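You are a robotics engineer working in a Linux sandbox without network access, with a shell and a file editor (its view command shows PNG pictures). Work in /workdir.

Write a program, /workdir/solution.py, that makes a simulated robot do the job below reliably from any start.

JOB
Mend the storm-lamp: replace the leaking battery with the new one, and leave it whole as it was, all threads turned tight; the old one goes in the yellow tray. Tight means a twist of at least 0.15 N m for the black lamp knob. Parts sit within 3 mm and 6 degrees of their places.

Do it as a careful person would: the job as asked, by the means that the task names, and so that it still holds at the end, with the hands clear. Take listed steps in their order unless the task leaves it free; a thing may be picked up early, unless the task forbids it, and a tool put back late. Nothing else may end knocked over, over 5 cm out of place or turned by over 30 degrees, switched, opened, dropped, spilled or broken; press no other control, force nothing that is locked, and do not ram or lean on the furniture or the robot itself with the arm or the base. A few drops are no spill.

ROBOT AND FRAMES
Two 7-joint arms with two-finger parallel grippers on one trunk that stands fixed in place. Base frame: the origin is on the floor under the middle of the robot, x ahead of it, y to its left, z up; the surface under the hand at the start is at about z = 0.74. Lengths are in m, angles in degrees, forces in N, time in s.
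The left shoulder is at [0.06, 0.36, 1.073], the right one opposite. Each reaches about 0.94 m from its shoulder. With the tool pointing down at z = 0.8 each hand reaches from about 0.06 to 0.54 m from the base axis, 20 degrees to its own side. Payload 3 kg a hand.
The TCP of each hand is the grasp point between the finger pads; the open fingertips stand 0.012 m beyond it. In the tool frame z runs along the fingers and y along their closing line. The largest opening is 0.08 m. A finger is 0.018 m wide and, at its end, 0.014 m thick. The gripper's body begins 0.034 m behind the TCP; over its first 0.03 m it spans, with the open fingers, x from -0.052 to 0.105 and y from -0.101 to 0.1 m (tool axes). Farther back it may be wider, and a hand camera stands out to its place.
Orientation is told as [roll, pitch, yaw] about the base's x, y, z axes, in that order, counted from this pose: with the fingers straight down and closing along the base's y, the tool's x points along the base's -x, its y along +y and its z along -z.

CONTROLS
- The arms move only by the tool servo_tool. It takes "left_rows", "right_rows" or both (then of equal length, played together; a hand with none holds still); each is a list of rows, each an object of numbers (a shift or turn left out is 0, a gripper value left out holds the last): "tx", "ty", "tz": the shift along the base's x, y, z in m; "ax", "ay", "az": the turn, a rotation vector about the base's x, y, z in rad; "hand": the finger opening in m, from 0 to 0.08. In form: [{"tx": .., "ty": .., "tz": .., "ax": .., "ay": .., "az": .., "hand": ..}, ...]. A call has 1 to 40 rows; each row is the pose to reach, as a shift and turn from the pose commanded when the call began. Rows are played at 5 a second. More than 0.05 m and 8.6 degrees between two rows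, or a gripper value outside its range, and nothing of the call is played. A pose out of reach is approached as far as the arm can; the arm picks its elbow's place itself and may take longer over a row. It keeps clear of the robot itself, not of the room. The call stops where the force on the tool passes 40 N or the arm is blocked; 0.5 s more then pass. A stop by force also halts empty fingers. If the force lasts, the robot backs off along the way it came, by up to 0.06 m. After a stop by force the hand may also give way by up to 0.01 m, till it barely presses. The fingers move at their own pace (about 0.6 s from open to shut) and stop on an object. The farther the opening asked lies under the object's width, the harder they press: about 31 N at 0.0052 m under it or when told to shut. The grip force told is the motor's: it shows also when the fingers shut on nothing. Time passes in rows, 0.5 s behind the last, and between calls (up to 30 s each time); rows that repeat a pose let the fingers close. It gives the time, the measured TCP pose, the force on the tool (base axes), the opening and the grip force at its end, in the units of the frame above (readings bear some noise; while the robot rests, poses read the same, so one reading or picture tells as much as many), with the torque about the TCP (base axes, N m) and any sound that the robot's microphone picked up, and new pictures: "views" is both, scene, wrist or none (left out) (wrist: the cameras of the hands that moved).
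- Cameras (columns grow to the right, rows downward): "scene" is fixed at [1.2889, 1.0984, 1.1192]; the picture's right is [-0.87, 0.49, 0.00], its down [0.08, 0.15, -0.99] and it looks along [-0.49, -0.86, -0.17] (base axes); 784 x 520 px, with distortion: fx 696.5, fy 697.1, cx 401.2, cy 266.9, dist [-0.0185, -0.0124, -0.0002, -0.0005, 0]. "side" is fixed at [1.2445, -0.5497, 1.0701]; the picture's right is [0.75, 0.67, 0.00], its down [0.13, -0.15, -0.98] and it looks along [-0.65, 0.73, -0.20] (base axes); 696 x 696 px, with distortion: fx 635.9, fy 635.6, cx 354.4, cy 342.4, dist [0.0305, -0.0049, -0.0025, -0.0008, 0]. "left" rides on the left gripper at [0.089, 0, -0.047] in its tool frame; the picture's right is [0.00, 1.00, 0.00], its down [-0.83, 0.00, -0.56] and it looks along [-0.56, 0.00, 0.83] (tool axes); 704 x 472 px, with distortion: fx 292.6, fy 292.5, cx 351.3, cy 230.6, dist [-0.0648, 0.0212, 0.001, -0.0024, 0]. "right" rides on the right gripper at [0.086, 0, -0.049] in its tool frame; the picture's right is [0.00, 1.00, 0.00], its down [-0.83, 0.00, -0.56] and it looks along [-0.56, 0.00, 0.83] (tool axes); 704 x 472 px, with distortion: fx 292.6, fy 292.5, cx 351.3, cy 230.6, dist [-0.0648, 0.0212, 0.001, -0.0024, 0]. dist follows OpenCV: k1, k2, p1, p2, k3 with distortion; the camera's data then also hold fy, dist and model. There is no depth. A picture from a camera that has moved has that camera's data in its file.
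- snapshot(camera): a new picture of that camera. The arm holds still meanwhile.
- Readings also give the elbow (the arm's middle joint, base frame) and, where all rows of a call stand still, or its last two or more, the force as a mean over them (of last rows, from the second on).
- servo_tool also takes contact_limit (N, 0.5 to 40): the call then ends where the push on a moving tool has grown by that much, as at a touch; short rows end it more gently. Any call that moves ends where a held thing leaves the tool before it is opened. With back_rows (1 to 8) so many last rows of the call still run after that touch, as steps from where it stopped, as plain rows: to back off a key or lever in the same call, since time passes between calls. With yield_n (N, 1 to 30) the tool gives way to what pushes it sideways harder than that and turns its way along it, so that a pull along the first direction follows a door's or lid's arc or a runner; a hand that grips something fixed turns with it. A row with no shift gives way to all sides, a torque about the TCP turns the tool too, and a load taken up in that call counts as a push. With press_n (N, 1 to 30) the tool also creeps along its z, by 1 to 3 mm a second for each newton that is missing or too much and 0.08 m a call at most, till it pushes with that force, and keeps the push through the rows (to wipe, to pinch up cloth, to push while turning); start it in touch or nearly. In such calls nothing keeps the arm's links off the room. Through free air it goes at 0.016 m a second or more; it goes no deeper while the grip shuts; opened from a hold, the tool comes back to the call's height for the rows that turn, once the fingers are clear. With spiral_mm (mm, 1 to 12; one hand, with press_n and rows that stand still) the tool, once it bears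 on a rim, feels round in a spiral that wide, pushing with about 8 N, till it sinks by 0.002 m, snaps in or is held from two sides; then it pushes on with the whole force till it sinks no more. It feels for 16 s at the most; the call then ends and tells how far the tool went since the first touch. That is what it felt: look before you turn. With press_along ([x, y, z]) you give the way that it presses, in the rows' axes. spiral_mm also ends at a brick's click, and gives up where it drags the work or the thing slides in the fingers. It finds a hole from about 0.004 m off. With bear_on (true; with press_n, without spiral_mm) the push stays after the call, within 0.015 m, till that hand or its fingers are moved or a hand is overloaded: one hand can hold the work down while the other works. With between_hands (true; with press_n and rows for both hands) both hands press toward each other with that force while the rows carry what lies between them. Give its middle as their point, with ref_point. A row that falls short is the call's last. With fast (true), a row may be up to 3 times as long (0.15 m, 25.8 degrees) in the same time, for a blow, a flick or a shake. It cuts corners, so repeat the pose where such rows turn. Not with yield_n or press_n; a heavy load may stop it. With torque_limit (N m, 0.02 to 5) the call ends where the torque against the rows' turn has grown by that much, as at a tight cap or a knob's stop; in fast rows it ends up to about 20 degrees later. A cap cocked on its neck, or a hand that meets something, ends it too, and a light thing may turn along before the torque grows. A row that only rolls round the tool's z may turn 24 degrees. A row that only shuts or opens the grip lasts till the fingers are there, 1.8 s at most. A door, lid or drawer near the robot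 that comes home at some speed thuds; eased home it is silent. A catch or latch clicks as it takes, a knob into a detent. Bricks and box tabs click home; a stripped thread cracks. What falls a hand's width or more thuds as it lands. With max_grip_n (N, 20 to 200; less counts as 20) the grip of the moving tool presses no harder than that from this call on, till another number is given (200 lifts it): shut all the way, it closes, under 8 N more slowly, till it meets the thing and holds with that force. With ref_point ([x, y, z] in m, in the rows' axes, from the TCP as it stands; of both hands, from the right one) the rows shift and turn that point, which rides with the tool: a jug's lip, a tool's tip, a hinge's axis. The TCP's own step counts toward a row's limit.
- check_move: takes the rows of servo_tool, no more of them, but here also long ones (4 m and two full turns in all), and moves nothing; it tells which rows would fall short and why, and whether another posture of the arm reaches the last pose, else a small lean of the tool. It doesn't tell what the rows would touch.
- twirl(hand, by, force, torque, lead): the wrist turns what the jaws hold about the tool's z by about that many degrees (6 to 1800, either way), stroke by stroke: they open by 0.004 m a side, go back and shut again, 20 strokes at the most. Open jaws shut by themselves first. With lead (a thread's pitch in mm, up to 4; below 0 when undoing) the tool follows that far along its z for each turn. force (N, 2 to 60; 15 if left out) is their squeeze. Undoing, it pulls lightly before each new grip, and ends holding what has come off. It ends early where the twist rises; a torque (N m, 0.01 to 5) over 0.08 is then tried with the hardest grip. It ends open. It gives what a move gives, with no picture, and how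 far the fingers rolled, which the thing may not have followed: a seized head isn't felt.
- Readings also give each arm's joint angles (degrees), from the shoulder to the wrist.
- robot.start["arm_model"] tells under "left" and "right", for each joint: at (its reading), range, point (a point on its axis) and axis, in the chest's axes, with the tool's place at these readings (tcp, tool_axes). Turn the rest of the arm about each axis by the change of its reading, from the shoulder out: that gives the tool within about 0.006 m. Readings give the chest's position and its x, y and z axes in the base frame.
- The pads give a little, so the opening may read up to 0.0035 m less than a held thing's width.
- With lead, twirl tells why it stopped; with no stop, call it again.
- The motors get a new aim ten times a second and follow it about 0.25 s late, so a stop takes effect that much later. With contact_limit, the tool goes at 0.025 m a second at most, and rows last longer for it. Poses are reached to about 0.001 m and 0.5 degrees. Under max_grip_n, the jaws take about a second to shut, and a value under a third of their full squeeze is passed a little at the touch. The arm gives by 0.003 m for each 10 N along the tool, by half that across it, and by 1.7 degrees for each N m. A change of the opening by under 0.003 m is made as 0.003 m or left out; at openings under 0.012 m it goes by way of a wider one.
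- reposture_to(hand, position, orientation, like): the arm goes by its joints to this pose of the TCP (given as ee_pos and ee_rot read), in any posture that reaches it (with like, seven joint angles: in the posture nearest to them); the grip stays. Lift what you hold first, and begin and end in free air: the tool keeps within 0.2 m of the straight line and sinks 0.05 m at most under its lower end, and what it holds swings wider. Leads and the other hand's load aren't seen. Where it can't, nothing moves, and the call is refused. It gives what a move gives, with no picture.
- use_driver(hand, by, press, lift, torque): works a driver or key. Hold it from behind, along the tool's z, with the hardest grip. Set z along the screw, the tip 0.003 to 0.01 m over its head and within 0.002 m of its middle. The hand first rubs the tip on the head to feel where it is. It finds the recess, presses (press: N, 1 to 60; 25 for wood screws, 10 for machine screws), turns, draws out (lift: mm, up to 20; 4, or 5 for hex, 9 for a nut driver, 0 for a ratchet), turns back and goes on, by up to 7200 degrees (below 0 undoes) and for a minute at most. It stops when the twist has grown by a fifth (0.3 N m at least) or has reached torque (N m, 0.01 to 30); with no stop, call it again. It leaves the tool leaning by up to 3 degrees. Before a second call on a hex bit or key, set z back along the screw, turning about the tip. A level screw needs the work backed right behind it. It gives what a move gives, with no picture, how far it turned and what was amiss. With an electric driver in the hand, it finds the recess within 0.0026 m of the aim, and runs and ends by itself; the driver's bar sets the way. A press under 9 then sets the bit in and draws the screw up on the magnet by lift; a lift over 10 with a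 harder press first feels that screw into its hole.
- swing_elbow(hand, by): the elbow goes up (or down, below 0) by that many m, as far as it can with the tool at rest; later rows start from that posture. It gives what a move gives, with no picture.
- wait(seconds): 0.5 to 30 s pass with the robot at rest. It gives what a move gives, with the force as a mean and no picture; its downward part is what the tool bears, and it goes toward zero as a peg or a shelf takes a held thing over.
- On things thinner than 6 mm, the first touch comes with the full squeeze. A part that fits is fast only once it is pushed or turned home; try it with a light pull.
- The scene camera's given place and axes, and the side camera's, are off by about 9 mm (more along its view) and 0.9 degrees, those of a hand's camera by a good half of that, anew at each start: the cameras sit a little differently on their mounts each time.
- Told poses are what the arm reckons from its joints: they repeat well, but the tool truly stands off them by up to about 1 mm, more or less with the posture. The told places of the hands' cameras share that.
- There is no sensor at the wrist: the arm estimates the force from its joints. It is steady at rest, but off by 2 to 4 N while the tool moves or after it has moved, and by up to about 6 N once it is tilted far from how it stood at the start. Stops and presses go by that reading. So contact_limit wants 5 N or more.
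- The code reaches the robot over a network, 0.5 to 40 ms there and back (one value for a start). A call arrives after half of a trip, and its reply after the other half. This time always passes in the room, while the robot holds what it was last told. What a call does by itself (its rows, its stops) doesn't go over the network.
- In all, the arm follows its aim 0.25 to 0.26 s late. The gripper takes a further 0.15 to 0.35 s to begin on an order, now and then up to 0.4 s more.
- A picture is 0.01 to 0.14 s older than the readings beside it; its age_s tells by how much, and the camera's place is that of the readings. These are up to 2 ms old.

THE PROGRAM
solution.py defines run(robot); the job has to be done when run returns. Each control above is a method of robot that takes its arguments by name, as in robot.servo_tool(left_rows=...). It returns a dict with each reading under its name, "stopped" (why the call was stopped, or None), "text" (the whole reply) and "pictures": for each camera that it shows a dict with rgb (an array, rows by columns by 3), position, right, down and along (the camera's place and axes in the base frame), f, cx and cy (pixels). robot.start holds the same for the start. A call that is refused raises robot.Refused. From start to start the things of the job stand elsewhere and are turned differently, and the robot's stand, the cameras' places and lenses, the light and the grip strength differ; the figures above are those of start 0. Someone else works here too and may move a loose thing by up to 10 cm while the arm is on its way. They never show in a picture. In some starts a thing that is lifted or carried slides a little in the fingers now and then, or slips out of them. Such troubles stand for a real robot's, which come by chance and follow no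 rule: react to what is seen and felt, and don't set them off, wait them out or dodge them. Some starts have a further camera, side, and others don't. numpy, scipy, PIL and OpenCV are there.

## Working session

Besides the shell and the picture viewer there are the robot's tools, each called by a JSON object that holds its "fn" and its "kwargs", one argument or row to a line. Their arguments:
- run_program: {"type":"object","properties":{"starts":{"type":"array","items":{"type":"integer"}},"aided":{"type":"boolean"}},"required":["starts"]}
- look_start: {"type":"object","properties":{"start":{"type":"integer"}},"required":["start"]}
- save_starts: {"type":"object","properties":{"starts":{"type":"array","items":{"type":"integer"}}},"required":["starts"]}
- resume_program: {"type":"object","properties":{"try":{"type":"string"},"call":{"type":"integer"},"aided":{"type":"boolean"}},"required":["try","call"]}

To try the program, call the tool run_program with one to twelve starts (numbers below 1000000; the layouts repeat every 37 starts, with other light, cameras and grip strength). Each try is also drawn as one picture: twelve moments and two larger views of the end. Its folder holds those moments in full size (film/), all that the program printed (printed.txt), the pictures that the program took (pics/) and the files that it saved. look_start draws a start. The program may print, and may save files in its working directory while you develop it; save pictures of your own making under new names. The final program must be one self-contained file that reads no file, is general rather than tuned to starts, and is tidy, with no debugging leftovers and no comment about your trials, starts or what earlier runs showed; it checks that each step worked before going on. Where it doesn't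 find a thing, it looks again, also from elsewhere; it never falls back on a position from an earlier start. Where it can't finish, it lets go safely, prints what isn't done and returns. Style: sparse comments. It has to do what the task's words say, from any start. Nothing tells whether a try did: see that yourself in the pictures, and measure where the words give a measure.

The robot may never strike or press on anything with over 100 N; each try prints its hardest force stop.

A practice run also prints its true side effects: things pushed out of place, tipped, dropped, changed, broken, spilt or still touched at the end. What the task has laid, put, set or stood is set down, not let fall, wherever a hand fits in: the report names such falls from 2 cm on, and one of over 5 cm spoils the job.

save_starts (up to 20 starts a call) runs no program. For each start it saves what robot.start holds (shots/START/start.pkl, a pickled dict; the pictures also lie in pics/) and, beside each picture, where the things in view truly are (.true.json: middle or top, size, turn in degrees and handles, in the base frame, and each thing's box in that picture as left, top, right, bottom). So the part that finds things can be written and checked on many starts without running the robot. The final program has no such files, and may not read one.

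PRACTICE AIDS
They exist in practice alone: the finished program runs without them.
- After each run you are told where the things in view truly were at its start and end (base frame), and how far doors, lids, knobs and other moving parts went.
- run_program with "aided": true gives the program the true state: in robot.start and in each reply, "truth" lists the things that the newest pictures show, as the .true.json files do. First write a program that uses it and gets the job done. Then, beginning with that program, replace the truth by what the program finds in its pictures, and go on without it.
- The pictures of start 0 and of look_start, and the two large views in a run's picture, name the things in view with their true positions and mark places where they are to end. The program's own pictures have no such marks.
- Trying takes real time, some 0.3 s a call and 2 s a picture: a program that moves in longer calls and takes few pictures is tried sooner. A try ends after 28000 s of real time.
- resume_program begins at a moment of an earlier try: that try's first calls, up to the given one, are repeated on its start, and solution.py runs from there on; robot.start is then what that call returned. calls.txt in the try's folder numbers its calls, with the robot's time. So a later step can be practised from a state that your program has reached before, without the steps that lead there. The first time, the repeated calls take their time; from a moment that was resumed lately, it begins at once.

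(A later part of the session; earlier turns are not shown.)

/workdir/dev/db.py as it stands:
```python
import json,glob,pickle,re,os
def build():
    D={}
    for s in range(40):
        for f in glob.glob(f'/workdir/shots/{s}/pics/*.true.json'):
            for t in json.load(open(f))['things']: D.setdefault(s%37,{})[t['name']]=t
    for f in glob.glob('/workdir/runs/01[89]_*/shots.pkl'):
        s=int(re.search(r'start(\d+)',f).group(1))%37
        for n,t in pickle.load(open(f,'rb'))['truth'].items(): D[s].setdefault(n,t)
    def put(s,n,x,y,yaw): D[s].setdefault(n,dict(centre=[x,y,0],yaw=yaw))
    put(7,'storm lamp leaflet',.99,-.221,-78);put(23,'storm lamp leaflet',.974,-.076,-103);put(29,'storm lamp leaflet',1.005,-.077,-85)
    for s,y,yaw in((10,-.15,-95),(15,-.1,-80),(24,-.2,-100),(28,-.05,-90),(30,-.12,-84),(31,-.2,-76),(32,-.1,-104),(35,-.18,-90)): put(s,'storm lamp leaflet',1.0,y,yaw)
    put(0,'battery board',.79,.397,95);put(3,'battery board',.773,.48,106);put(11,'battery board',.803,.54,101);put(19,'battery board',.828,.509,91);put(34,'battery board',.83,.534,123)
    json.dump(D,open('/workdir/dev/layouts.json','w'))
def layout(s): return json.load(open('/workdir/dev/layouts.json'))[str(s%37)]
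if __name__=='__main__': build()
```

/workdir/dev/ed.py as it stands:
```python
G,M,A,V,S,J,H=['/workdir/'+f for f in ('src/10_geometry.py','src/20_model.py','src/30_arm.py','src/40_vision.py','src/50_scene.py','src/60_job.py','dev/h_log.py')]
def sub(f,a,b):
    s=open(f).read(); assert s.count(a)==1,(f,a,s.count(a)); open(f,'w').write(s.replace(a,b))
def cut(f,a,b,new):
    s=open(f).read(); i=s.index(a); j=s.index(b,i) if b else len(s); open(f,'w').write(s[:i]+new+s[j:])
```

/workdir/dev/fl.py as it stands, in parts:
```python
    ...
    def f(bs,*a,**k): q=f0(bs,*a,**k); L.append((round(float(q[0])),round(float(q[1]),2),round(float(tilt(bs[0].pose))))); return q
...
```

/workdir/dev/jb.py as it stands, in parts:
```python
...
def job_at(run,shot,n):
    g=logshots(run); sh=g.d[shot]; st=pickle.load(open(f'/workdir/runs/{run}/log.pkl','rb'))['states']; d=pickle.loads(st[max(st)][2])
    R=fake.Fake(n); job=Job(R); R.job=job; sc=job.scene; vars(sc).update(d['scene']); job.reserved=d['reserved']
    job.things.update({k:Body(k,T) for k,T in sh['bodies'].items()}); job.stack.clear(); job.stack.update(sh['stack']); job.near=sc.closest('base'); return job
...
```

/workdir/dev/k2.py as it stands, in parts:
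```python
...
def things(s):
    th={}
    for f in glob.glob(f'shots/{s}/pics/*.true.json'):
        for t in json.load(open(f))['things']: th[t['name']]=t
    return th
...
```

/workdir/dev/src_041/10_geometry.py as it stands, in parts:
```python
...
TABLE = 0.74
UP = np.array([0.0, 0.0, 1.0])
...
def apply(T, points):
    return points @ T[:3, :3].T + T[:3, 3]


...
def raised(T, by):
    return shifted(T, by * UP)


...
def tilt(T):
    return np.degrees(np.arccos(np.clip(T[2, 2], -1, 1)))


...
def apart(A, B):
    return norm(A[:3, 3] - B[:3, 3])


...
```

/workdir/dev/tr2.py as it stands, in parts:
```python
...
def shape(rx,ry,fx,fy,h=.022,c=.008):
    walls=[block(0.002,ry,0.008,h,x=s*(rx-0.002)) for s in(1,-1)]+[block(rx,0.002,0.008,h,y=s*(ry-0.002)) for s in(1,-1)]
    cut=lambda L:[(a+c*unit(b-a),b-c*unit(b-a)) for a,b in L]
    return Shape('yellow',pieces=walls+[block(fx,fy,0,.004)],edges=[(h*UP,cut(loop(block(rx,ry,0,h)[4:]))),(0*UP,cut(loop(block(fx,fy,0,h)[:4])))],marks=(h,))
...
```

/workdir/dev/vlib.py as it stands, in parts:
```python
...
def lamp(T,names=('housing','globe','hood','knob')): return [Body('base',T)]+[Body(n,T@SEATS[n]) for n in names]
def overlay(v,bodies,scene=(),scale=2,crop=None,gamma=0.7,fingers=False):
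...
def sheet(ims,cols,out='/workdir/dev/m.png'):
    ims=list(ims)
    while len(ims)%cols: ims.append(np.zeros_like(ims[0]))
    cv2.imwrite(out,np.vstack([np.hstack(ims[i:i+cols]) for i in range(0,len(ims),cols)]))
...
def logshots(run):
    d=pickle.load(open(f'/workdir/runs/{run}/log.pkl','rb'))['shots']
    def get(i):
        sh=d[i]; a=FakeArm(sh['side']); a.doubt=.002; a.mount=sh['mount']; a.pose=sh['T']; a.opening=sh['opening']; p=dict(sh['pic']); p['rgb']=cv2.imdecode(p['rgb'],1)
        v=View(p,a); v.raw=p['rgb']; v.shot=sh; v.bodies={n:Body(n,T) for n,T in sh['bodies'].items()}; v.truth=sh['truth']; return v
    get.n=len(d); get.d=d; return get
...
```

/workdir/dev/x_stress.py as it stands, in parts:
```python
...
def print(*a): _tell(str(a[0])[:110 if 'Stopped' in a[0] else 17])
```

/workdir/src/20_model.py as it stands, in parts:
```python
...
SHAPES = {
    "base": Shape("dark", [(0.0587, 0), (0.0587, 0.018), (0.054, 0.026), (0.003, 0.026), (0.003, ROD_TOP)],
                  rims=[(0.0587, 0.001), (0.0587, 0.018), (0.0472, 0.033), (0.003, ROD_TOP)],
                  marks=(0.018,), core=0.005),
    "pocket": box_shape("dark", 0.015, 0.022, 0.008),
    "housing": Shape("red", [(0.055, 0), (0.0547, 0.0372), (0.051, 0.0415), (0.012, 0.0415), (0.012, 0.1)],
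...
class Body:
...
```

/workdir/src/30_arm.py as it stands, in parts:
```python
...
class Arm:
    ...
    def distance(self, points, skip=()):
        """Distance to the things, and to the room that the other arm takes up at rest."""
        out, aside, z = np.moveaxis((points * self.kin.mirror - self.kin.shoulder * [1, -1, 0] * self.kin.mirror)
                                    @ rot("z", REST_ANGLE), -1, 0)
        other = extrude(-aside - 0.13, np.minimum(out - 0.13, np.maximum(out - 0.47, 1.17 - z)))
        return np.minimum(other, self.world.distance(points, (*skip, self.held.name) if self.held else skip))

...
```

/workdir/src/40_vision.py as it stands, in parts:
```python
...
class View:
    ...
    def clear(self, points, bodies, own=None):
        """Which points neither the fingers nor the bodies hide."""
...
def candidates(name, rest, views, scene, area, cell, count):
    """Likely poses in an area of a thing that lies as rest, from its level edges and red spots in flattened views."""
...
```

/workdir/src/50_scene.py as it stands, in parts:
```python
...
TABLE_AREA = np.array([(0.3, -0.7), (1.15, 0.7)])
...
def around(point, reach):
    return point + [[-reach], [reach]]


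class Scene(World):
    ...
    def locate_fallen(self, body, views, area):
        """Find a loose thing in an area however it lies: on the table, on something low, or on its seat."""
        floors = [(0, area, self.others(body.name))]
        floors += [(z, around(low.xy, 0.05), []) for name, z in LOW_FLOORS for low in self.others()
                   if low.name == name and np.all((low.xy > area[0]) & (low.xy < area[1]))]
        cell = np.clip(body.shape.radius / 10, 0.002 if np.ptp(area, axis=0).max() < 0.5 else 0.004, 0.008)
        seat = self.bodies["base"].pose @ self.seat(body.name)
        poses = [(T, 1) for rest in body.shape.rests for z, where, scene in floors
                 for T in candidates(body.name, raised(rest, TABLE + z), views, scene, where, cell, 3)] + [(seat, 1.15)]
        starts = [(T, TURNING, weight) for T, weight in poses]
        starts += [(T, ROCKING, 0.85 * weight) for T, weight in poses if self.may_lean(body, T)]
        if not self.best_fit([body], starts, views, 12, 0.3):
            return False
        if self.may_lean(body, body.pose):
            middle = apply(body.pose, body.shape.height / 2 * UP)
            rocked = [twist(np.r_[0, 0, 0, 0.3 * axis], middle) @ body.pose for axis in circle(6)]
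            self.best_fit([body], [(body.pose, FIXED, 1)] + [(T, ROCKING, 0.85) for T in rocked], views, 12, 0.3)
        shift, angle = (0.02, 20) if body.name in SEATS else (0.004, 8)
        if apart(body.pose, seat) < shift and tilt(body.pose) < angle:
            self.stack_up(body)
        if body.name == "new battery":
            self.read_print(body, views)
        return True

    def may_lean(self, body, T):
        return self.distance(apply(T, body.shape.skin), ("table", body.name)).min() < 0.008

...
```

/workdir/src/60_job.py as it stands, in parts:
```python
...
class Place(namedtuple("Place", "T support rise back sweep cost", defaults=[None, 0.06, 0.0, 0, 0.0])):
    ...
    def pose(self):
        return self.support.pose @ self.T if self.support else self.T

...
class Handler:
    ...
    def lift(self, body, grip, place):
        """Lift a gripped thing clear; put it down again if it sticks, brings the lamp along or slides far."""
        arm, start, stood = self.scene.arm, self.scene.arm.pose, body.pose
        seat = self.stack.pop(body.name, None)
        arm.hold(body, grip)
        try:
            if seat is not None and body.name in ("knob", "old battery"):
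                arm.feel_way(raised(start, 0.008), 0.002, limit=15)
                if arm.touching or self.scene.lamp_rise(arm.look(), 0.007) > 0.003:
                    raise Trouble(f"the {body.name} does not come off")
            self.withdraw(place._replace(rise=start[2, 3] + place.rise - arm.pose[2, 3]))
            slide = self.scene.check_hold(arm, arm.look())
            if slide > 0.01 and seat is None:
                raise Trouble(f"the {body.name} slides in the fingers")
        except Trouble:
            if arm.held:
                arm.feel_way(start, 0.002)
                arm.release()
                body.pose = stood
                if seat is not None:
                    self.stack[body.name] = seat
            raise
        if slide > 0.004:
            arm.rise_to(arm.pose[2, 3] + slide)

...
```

```bash
cd /workdir && sed -n '/== putting the globe back/,/\[427 /p' runs/043_start221/log.txt | cut -c1-220 | head -24; grep -n "^33[0-4]\|^32[6-9]" runs/043_start221/calls.txt | cut -c1-200; echo; grep -h -B3 "slipped out" runs/04[23]*/log.txt runs/038*/log.txt | grep -v "^--\|grasp" | cut -c1-150 | grep -i "left the\|TROUBLE" | cut -c1-150
```

```text
[321 525s] == putting the globe back
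[321 525s] plan left globe lean 38/38 sweep 0 0.07 (0.13, 'tilt 0') cpu 0
[325 532s] #69 track<seize  moved 0.2 globe ? (100, 0.5)
[328 535s] #70 confirm True moved 0.3 globe ? [(81, 0.35)]
[330 538s] grasp True 0.0577 0.058
[332 541s] #71 hold [-0.5  0.1 -0.6] [-0.1  0.3  0. ] globe ? [(125, 0.55), (125, 0.55), (125, 0.55), (115, 0.52), (84, 0.41), (47, 0.21)]
[333 543s] reposture<travel<lower<put stopped (left hand): the held thing left the tool ['heard: thud', 'stopped (left hand): the held thing left the tool; the commanded pose is now the measured one'] [0.7036, 0.2165, 0.
[333 543s] TROUBLE putting the globe back : the globe slipped out of the fingers <  [0.7, 0.22, 0.97]
[336 550s] reposture<travel<look_around<search  ['heard: thud'] [0.7029, 0.2734, 0.9652] [0.1, 25.9, 79.0] F [0.0, 1.0, -0.9] Tz 0.09 o 0.08 [27.0, 29.9, -30.5, 97.3, 43.3, 69.5, 57.7]
[347 568s] #75 fallen False 4 globe ? False [(130, 0.28)] cpu 3
[366 597s] #81 fallen True 6 globe ? False [(130, 0.51)] cpu 5
[375 616s] #85 fallen True 4 globe ? False [(264, 0.43)] cpu 2
[379 627s] plan left globe lean -110/-21 sweep 0 0.94 (0.02, 'tilt 160') cpu 0
[385 636s] #86 track<seize NOT FOUND moved 0.0 globe ? (82, 0.25)
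[394 653s] #90 fallen False 4 globe ? False [(176, 0.29)] cpu 1
[412 681s] #96 fallen True 6 globe ? False [(132, 0.49)] cpu 5
[423 702s] #100 fallen True 4 globe ? False [(228, 0.52)] cpu 2
[427 712s] TROUBLE putting the globe back : the left arm can't move the globe where it has to go <  [0.35, 0.56, 1.22]
326:326 532.5 s servo_tool
327:327 535.4 s servo_tool
328:328 535.4 s snapshot
329:329 536.1 s servo_tool
330:330 538.0 s servo_tool
331:331 541.1 s servo_tool
332:332 541.1 s snapshot
333:333 542.9 s reposture_to
334:334 544.2 s servo_tool

[142 231s] glide<feel_way<withdraw row 5 (right hand): the held thing left the tool ['head pan, tilt: [1.1, 40.7]'] [0.7347, -0.0833, 0.9266] [0.0, -0
[142 231s] TROUBLE taking the hood off : the hood slipped out of the fingers <  [0.73, -0.08, 0.93]
[428 692s] glide<feel_way<withdraw row 8 (right hand): the held thing left the tool ['head pan, tilt: [1.1, 40.7]'] [0.5992, -0.16, 0.7927] [-0.2, 0.0
[428 692s] TROUBLE putting the knob back : the knob slipped out of the fingers <  [0.6, -0.16, 0.79]
[335 556s] reposture<travel<lower<put stopped (left hand): the held thing left the tool ['heard: thud', 'stopped (left hand): the held thing left the 
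[335 556s] TROUBLE putting the globe back : the globe slipped out of the fingers <  [0.66, 0.34, 1.02]
[184 307s] glide<feel_way<withdraw row 13 (left hand): the held thing left the tool [] [0.6981, 0.1467, 0.8966] [0.2, 38.1, 120.0] F [-1.6, -0.7, -2.8
[184 307s] TROUBLE taking the housing off : the housing slipped out of the fingers <  [0.7, 0.15, 0.9]
[303 484s] reposture<travel<lower<put stopped (right hand): the held thing left the tool ['stopped (right hand): the held thing left the tool; the com
[303 484s] TROUBLE putting the new battery in : the new battery slipped out of the fingers <  [0.68, -0.06, 0.85]
[272 464s] glide<feel_way<withdraw row 12 (left hand): the held thing left the tool [] [0.8149, 0.3734, 0.8294] [0.0, -0.2, -35.6] F [-2.2, -0.5, 0.0]
[272 464s] TROUBLE putting the new battery in : the new battery slipped out of the fingers <  [0.81, 0.37, 0.83]
[423 731s] glide<feel_way<withdraw row 12 (left hand): the held thing left the tool [] [0.7015, 0.2613, 0.8169] [0.1, -8.1, -150.0] F [-0.8, -0.1, 0.9
[423 731s] TROUBLE putting the knob back : the knob slipped out of the fingers <  [0.7, 0.26, 0.82]
[180 301s] glide<feel_way<withdraw row 13 (left hand): the held thing left the tool [] [0.7741, 0.0395, 0.9007] [0.1, 37.9, 120.0] F [-0.8, 0.8, -7.6]
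[180 301s] TROUBLE taking the housing off : the housing slipped out of the fingers <  [0.77, 0.04, 0.9]
[282 458s] reposture<travel<lower<put stopped (right hand): the held thing left the tool ['stopped (right hand): the held thing left the tool; the com
[282 458s] TROUBLE putting the new battery in : the new battery slipped out of the fingers <  [0.79, -0.3, 0.82]
[304 497s] glide<feel_way<withdraw row 10 (right hand): the held thing left the tool [] [0.8216, -0.3412, 0.8036] [0.1, -20.0, -23.7] F [-2.9, 0.0, -2
[304 497s] TROUBLE putting the new battery in : the new battery slipped out of the fingers <  [0.82, -0.34, 0.8]
[333 543s] reposture<travel<lower<put stopped (left hand): the held thing left the tool ['heard: thud', 'stopped (left hand): the held thing left the 
[333 543s] TROUBLE putting the globe back : the globe slipped out of the fingers <  [0.7, 0.22, 0.97]
[232 391s] glide<feel_way<withdraw row 9 (left hand): the held thing left the tool [] [0.773, 0.192, 0.8428] [-0.3, -34.5, -101.8] F [1.3, 0.9, -1.1] 
[232 391s] TROUBLE putting the old battery in the tray : the old battery slipped out of the fingers <  [0.77, 0.19, 0.84]
[144 236s] glide<feel_way<withdraw row 10 (right hand): the held thing left the tool [] [0.6909, -0.1346, 0.9542] [0.0, -0.3, -30.0] F [-0.6, -0.3, 0.
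[144 236s] TROUBLE taking the hood off : the hood slipped out of the fingers <  [0.69, -0.13, 0.95]
[180 307s] glide<feel_way<withdraw row 13 (left hand): the held thing left the tool [] [0.7417, 0.2998, 0.8999] [0.1, 37.7, 135.2] F [0.1, -1.7, -5.0]
[180 307s] TROUBLE taking the housing off : the housing slipped out of the fingers <  [0.74, 0.3, 0.9]
```

View /workdir/runs/043_start221/film.png

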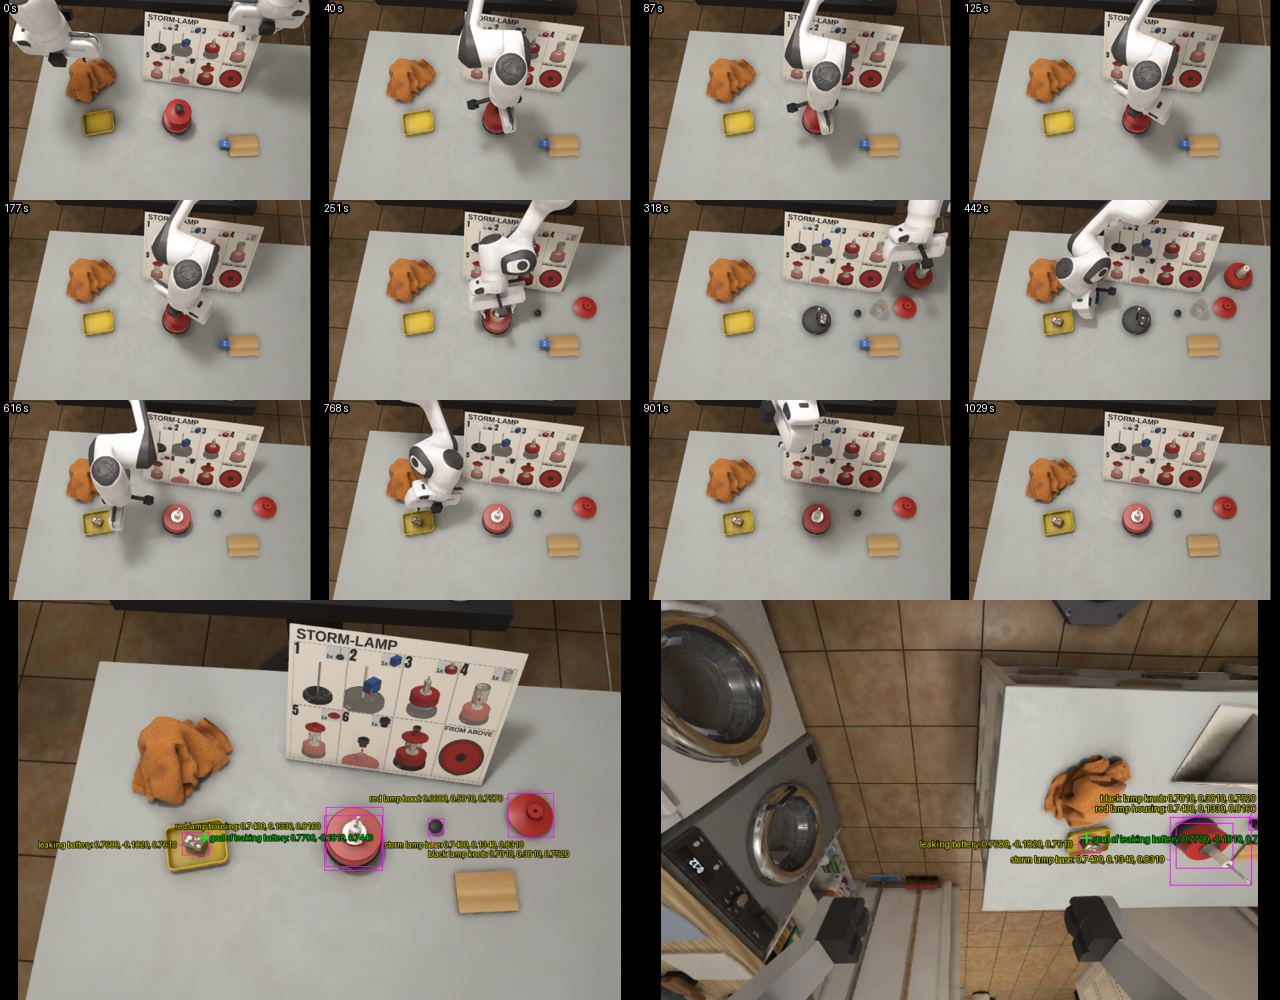

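```bash
cd /workdir/dev && python - <<'E'
from jb import *
g=logshots('043_start221'); ims=[]
job=job_at('043_start221',72,221); sc=job.scene
last=None
for i in range(72,g.n):
    T=g.d[i]['bodies']['globe']
    if last is None or apart(T,last)>.02:
        last=T; pts=apply(T,SHAPES['globe'].skin); c=((T[:2,3]-sc.LOW)/sc.CELL).round().astype(int).clip(0,np.array(sc.room.shape)-1)
        print(i,g.d[i]['tag'][:30],T[:3,3],round(tilt(T)),'dist',round(1000*sc.distance(pts,('table','globe')).min()),'room',sc.room[tuple(c)].round(3),'inland',sc.inland[tuple(c)].round(3))
for i,j in ((72,72),(83,86),(98,101),(106,110),(118,122),(73,73)):
    v=g(i); ims.append(cv2.resize(overlay(v,[Body('globe',g.d[j]['bodies']['globe'])]),(640,429)))
sheet(ims,3)
E
```

```text
72 look_around<search<stow [0.7  0.22 0.74] 0 dist 3 room 0.027 inland 0.36
82 look_around<search<stow [ 0.74 -0.13  0.77] 90 dist -5 room -0.005 inland 0.35
101 look_around<search<stow [ 0.73 -0.16  0.76] 97 dist -12 room -0.005 inland 0.32
105 seize<transfer<stow [ 0.75 -0.16  0.77] 90 dist -4 room -0.005 inland 0.32
110 seize<transfer<stow [ 0.73 -0.16  0.77] 98 dist -11 room -0.005 inland 0.32
117 seize<transfer<stow [ 0.75 -0.15  0.77] 83 dist -2 room -0.005 inland 0.33
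122 seize<transfer<stow [ 0.74 -0.13  0.77] 104 dist -1 room -0.005 inland 0.35
130 look_around<search<stow [ 0.73 -0.16  0.76] 99 dist -12 room -0.005 inland 0.32
134 seize<transfer<stow [ 0.75 -0.13  0.77] 103 dist -2 room -0.005 inland 0.35
```

View /workdir/dev/m.png

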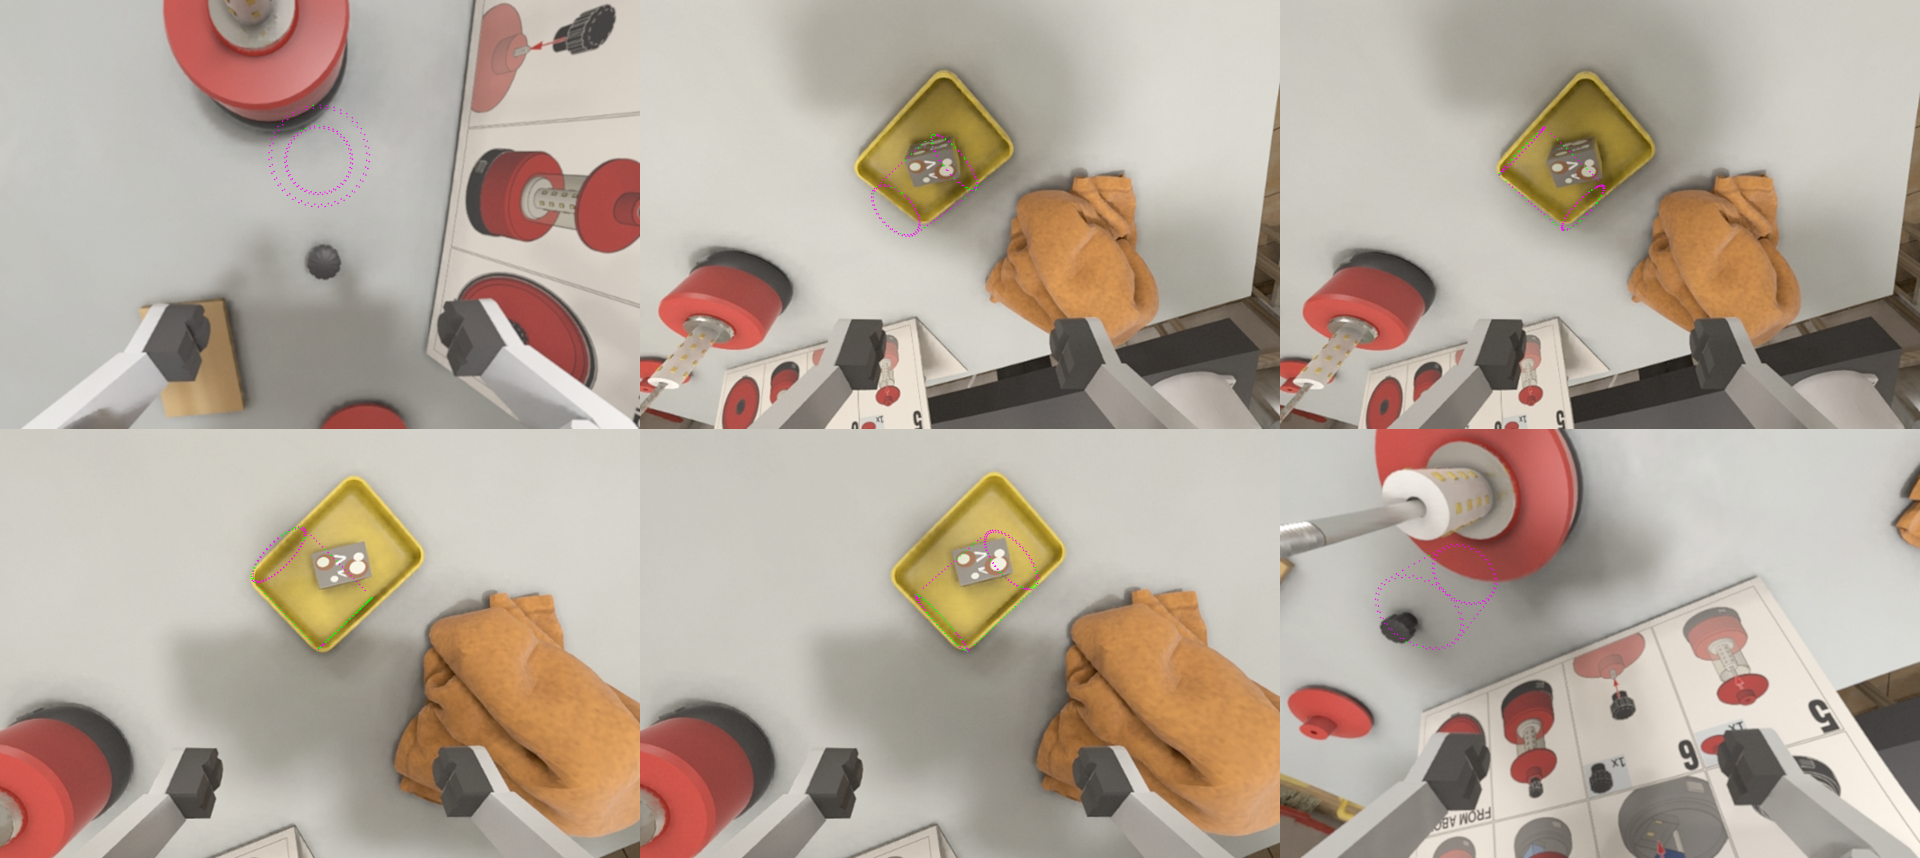

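```bash
cd /workdir/dev && python - <<'E'
from ed import *
sub(J,'''            if slide > 0.01 and seat is None:
''','''            if slide > 0.01 and (seat is None or body.name == "globe"):
''')
sub(S,'''        poses = [(T, 1) for rest in body.shape.rests for z, where, scene in floors
                 for T in candidates(body.name, raised(rest, TABLE + z), views, scene, where, cell, 3)] + [(seat, 1.15)]
''','''        poses = [(seat, 1.15)]
        for rest, (z, where, scene) in itertools.product(body.shape.rests, floors):
            found = candidates(body.name, raised(rest, TABLE + z), views, scene, where, cell, 20)
            poses += [(T, 1) for T in found if self.has_room(body, T)][:3]
''')
sub(S,'''    def may_lean(self''','''    def has_room(self, body, T):
        """Whether a thing's core would be clear of all but the lamp."""
        middle = body.shape.height / 2 * UP
        room = self.distance(apply(T, middle[None]), ("table", body.name, "base", *self.stack))[0]
        return room + body.shape.distance(middle) > -0.004

    def may_lean(self''')
E
cat fl.py | head -30; python - <<'E'
from jb import *
import vlib
g=logshots('043_start221'); job=job_at('043_start221',72,221); sc=job.scene; b=job.things['globe']
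F=[]; f0=vlib.fit
def fit2(*a,**k):
    q=f0(*a,**k); F.append((round(q[0]),round(q[1],2),a[0][0].pose[:3,3].round(2).tolist(),round(tilt(a[0][0].pose)))); return q
vlib.fit=fit2
for idx,area in ((range(72,76),around(b.xy,.2)),(range(76,82),TABLE_AREA),(range(91,97),TABLE_AREA),(range(82,86),around(np.array([.74,-.13]),.2))):
    F.clear(); V=[g(i) for i in idx]; t0=time.time(); r=sc.locate_fallen(b,V,area); print(r,sorted(F,key=lambda f:-f[0]*f[1])[:3],round(time.time()-t0))
E
```

```text
"""fl.py run name last_shot [n]: locate_fallen on logged views"""
from vlib import *
def fl(run,name,last,n=3,show=True):
    g=logshots(run); V=[g(i) for i in range(last-n+1,last+1)]; s=scene_of(V[-1]); s.stack.pop(name,None); b=s.bodies[name]; t=[v.truth[name] for v in V if name in v.truth][-1]
    G=vars(sys.modules['vlib']); f0=G['fit']; L=[]
    def f(bs,*a,**k): q=f0(bs,*a,**k); L.append((round(float(q[0])),round(float(q[1]),2),round(float(tilt(bs[0].pose))))); return q
    G['fit']=f; t0=time.time(); ok=s.locate_fallen(b,V,around(b.xy,.2)); G['fit']=f0
    print(run,name,ok,(apply(b.pose,t['size'][2]/2*UP)-t['centre'])*1000,'tilt %.0f/%d'%(tilt(b.pose),t['tilt']),name in s.stack,sorted(L,key=lambda f:-f[0]*f[1])[:5],len(L),'%.1fs'%(time.time()-t0))
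    return [overlay(v,[b],s.others(name),3,300) for v in V],s,b
if __name__=='__main__': sheet(fl(sys.argv[1],sys.argv[2],*map(int,sys.argv[3:]))[0],3)
False [(130, np.float64(0.28), [0.74, 0.13, 0.81], 1), (101, np.float64(0.29), [0.71, 0.12, 0.79], 88), (107, np.float64(0.24), [0.73, 0.18, 0.77], 1)] 4
True [(126, np.float64(0.43), [0.8, 0.42, 0.76], 76), (120, np.float64(0.45), [0.8, 0.42, 0.75], 76), (119, np.float64(0.45), [0.8, 0.42, 0.76], 76)] 8
True [(113, np.float64(0.46), [0.81, 0.42, 0.75], 76), (110, np.float64(0.45), [0.81, 0.42, 0.75], 77), (110, np.float64(0.44), [0.81, 0.42, 0.75], 76)] 7
False [(118, np.float64(0.16), [0.71, -0.1, 0.76], 91), (119, np.float64(0.15), [0.71, -0.1, 0.77], 90), (94, np.float64(0.15), [0.62, -0.14, 0.74], 5)] 2
```

```bash
cd /workdir; ls; ls src dev; cat build.sh; wc -l src/*.py; awk 'length>120' src/*.py
```

```text
__pycache__
build.sh
dev
log.txt
pics
runs
shots
solution.py
src
start0
dev:
P.pkl
P_old.pkl
all
armov.py
ba.py
cams.py
cu.py
d1.py
db.py
drops.py
e.py
e1.py
e10.py
e11.py
e12.py
e13.py
e14.py
e15.py
e16.py
e17.py
e2.py
e3.py
e36.py
e37.py
e38.py
e39.py
e4.py
e40.py
e41.py
e42.py
e43.py
e44.py
e45.py
e46.py
e5.py
e6.py
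e7.py
e8.py
e9.py
ed.py
ev.sh
f0.txt
f1.py
f1.txt
f_a.txt
f_b.txt
fa.txt
fake.py
fb.txt
fl.py
fl2.py
h_log.py
h_survey.py
hold_eval.py
hold_sum.py
jb.py
k1.py
k2.py
k3.py
k4.py
kin.py
layouts.json
leaf.py
lf2.py
lg.sh
m.png
m2.png
m7.pkl
mk_states.py
mont.py
p2.py
p_state.py
pm.py
r62.py
rec.py
res.py
sm.py
src_029
src_035
src_037
src_041
summ.py
t1.py
tr1.py
tr2.py
tr3.py
tx.py
v1.py
v2.py
v3.py
v4.py
v5.py
v6.py
v7.py
vlib.py
x_drop.py
x_stress.py
xlib.py

src:
10_geometry.py
20_model.py
30_arm.py
40_vision.py
50_scene.py
60_job.py
#!/bin/sh
cd /workdir; cat src/*.py "$@" > solution.py
  138 src/10_geometry.py
  219 src/20_model.py
  358 src/30_arm.py
  249 src/40_vision.py
  270 src/50_scene.py
  598 src/60_job.py
 1832 total
```

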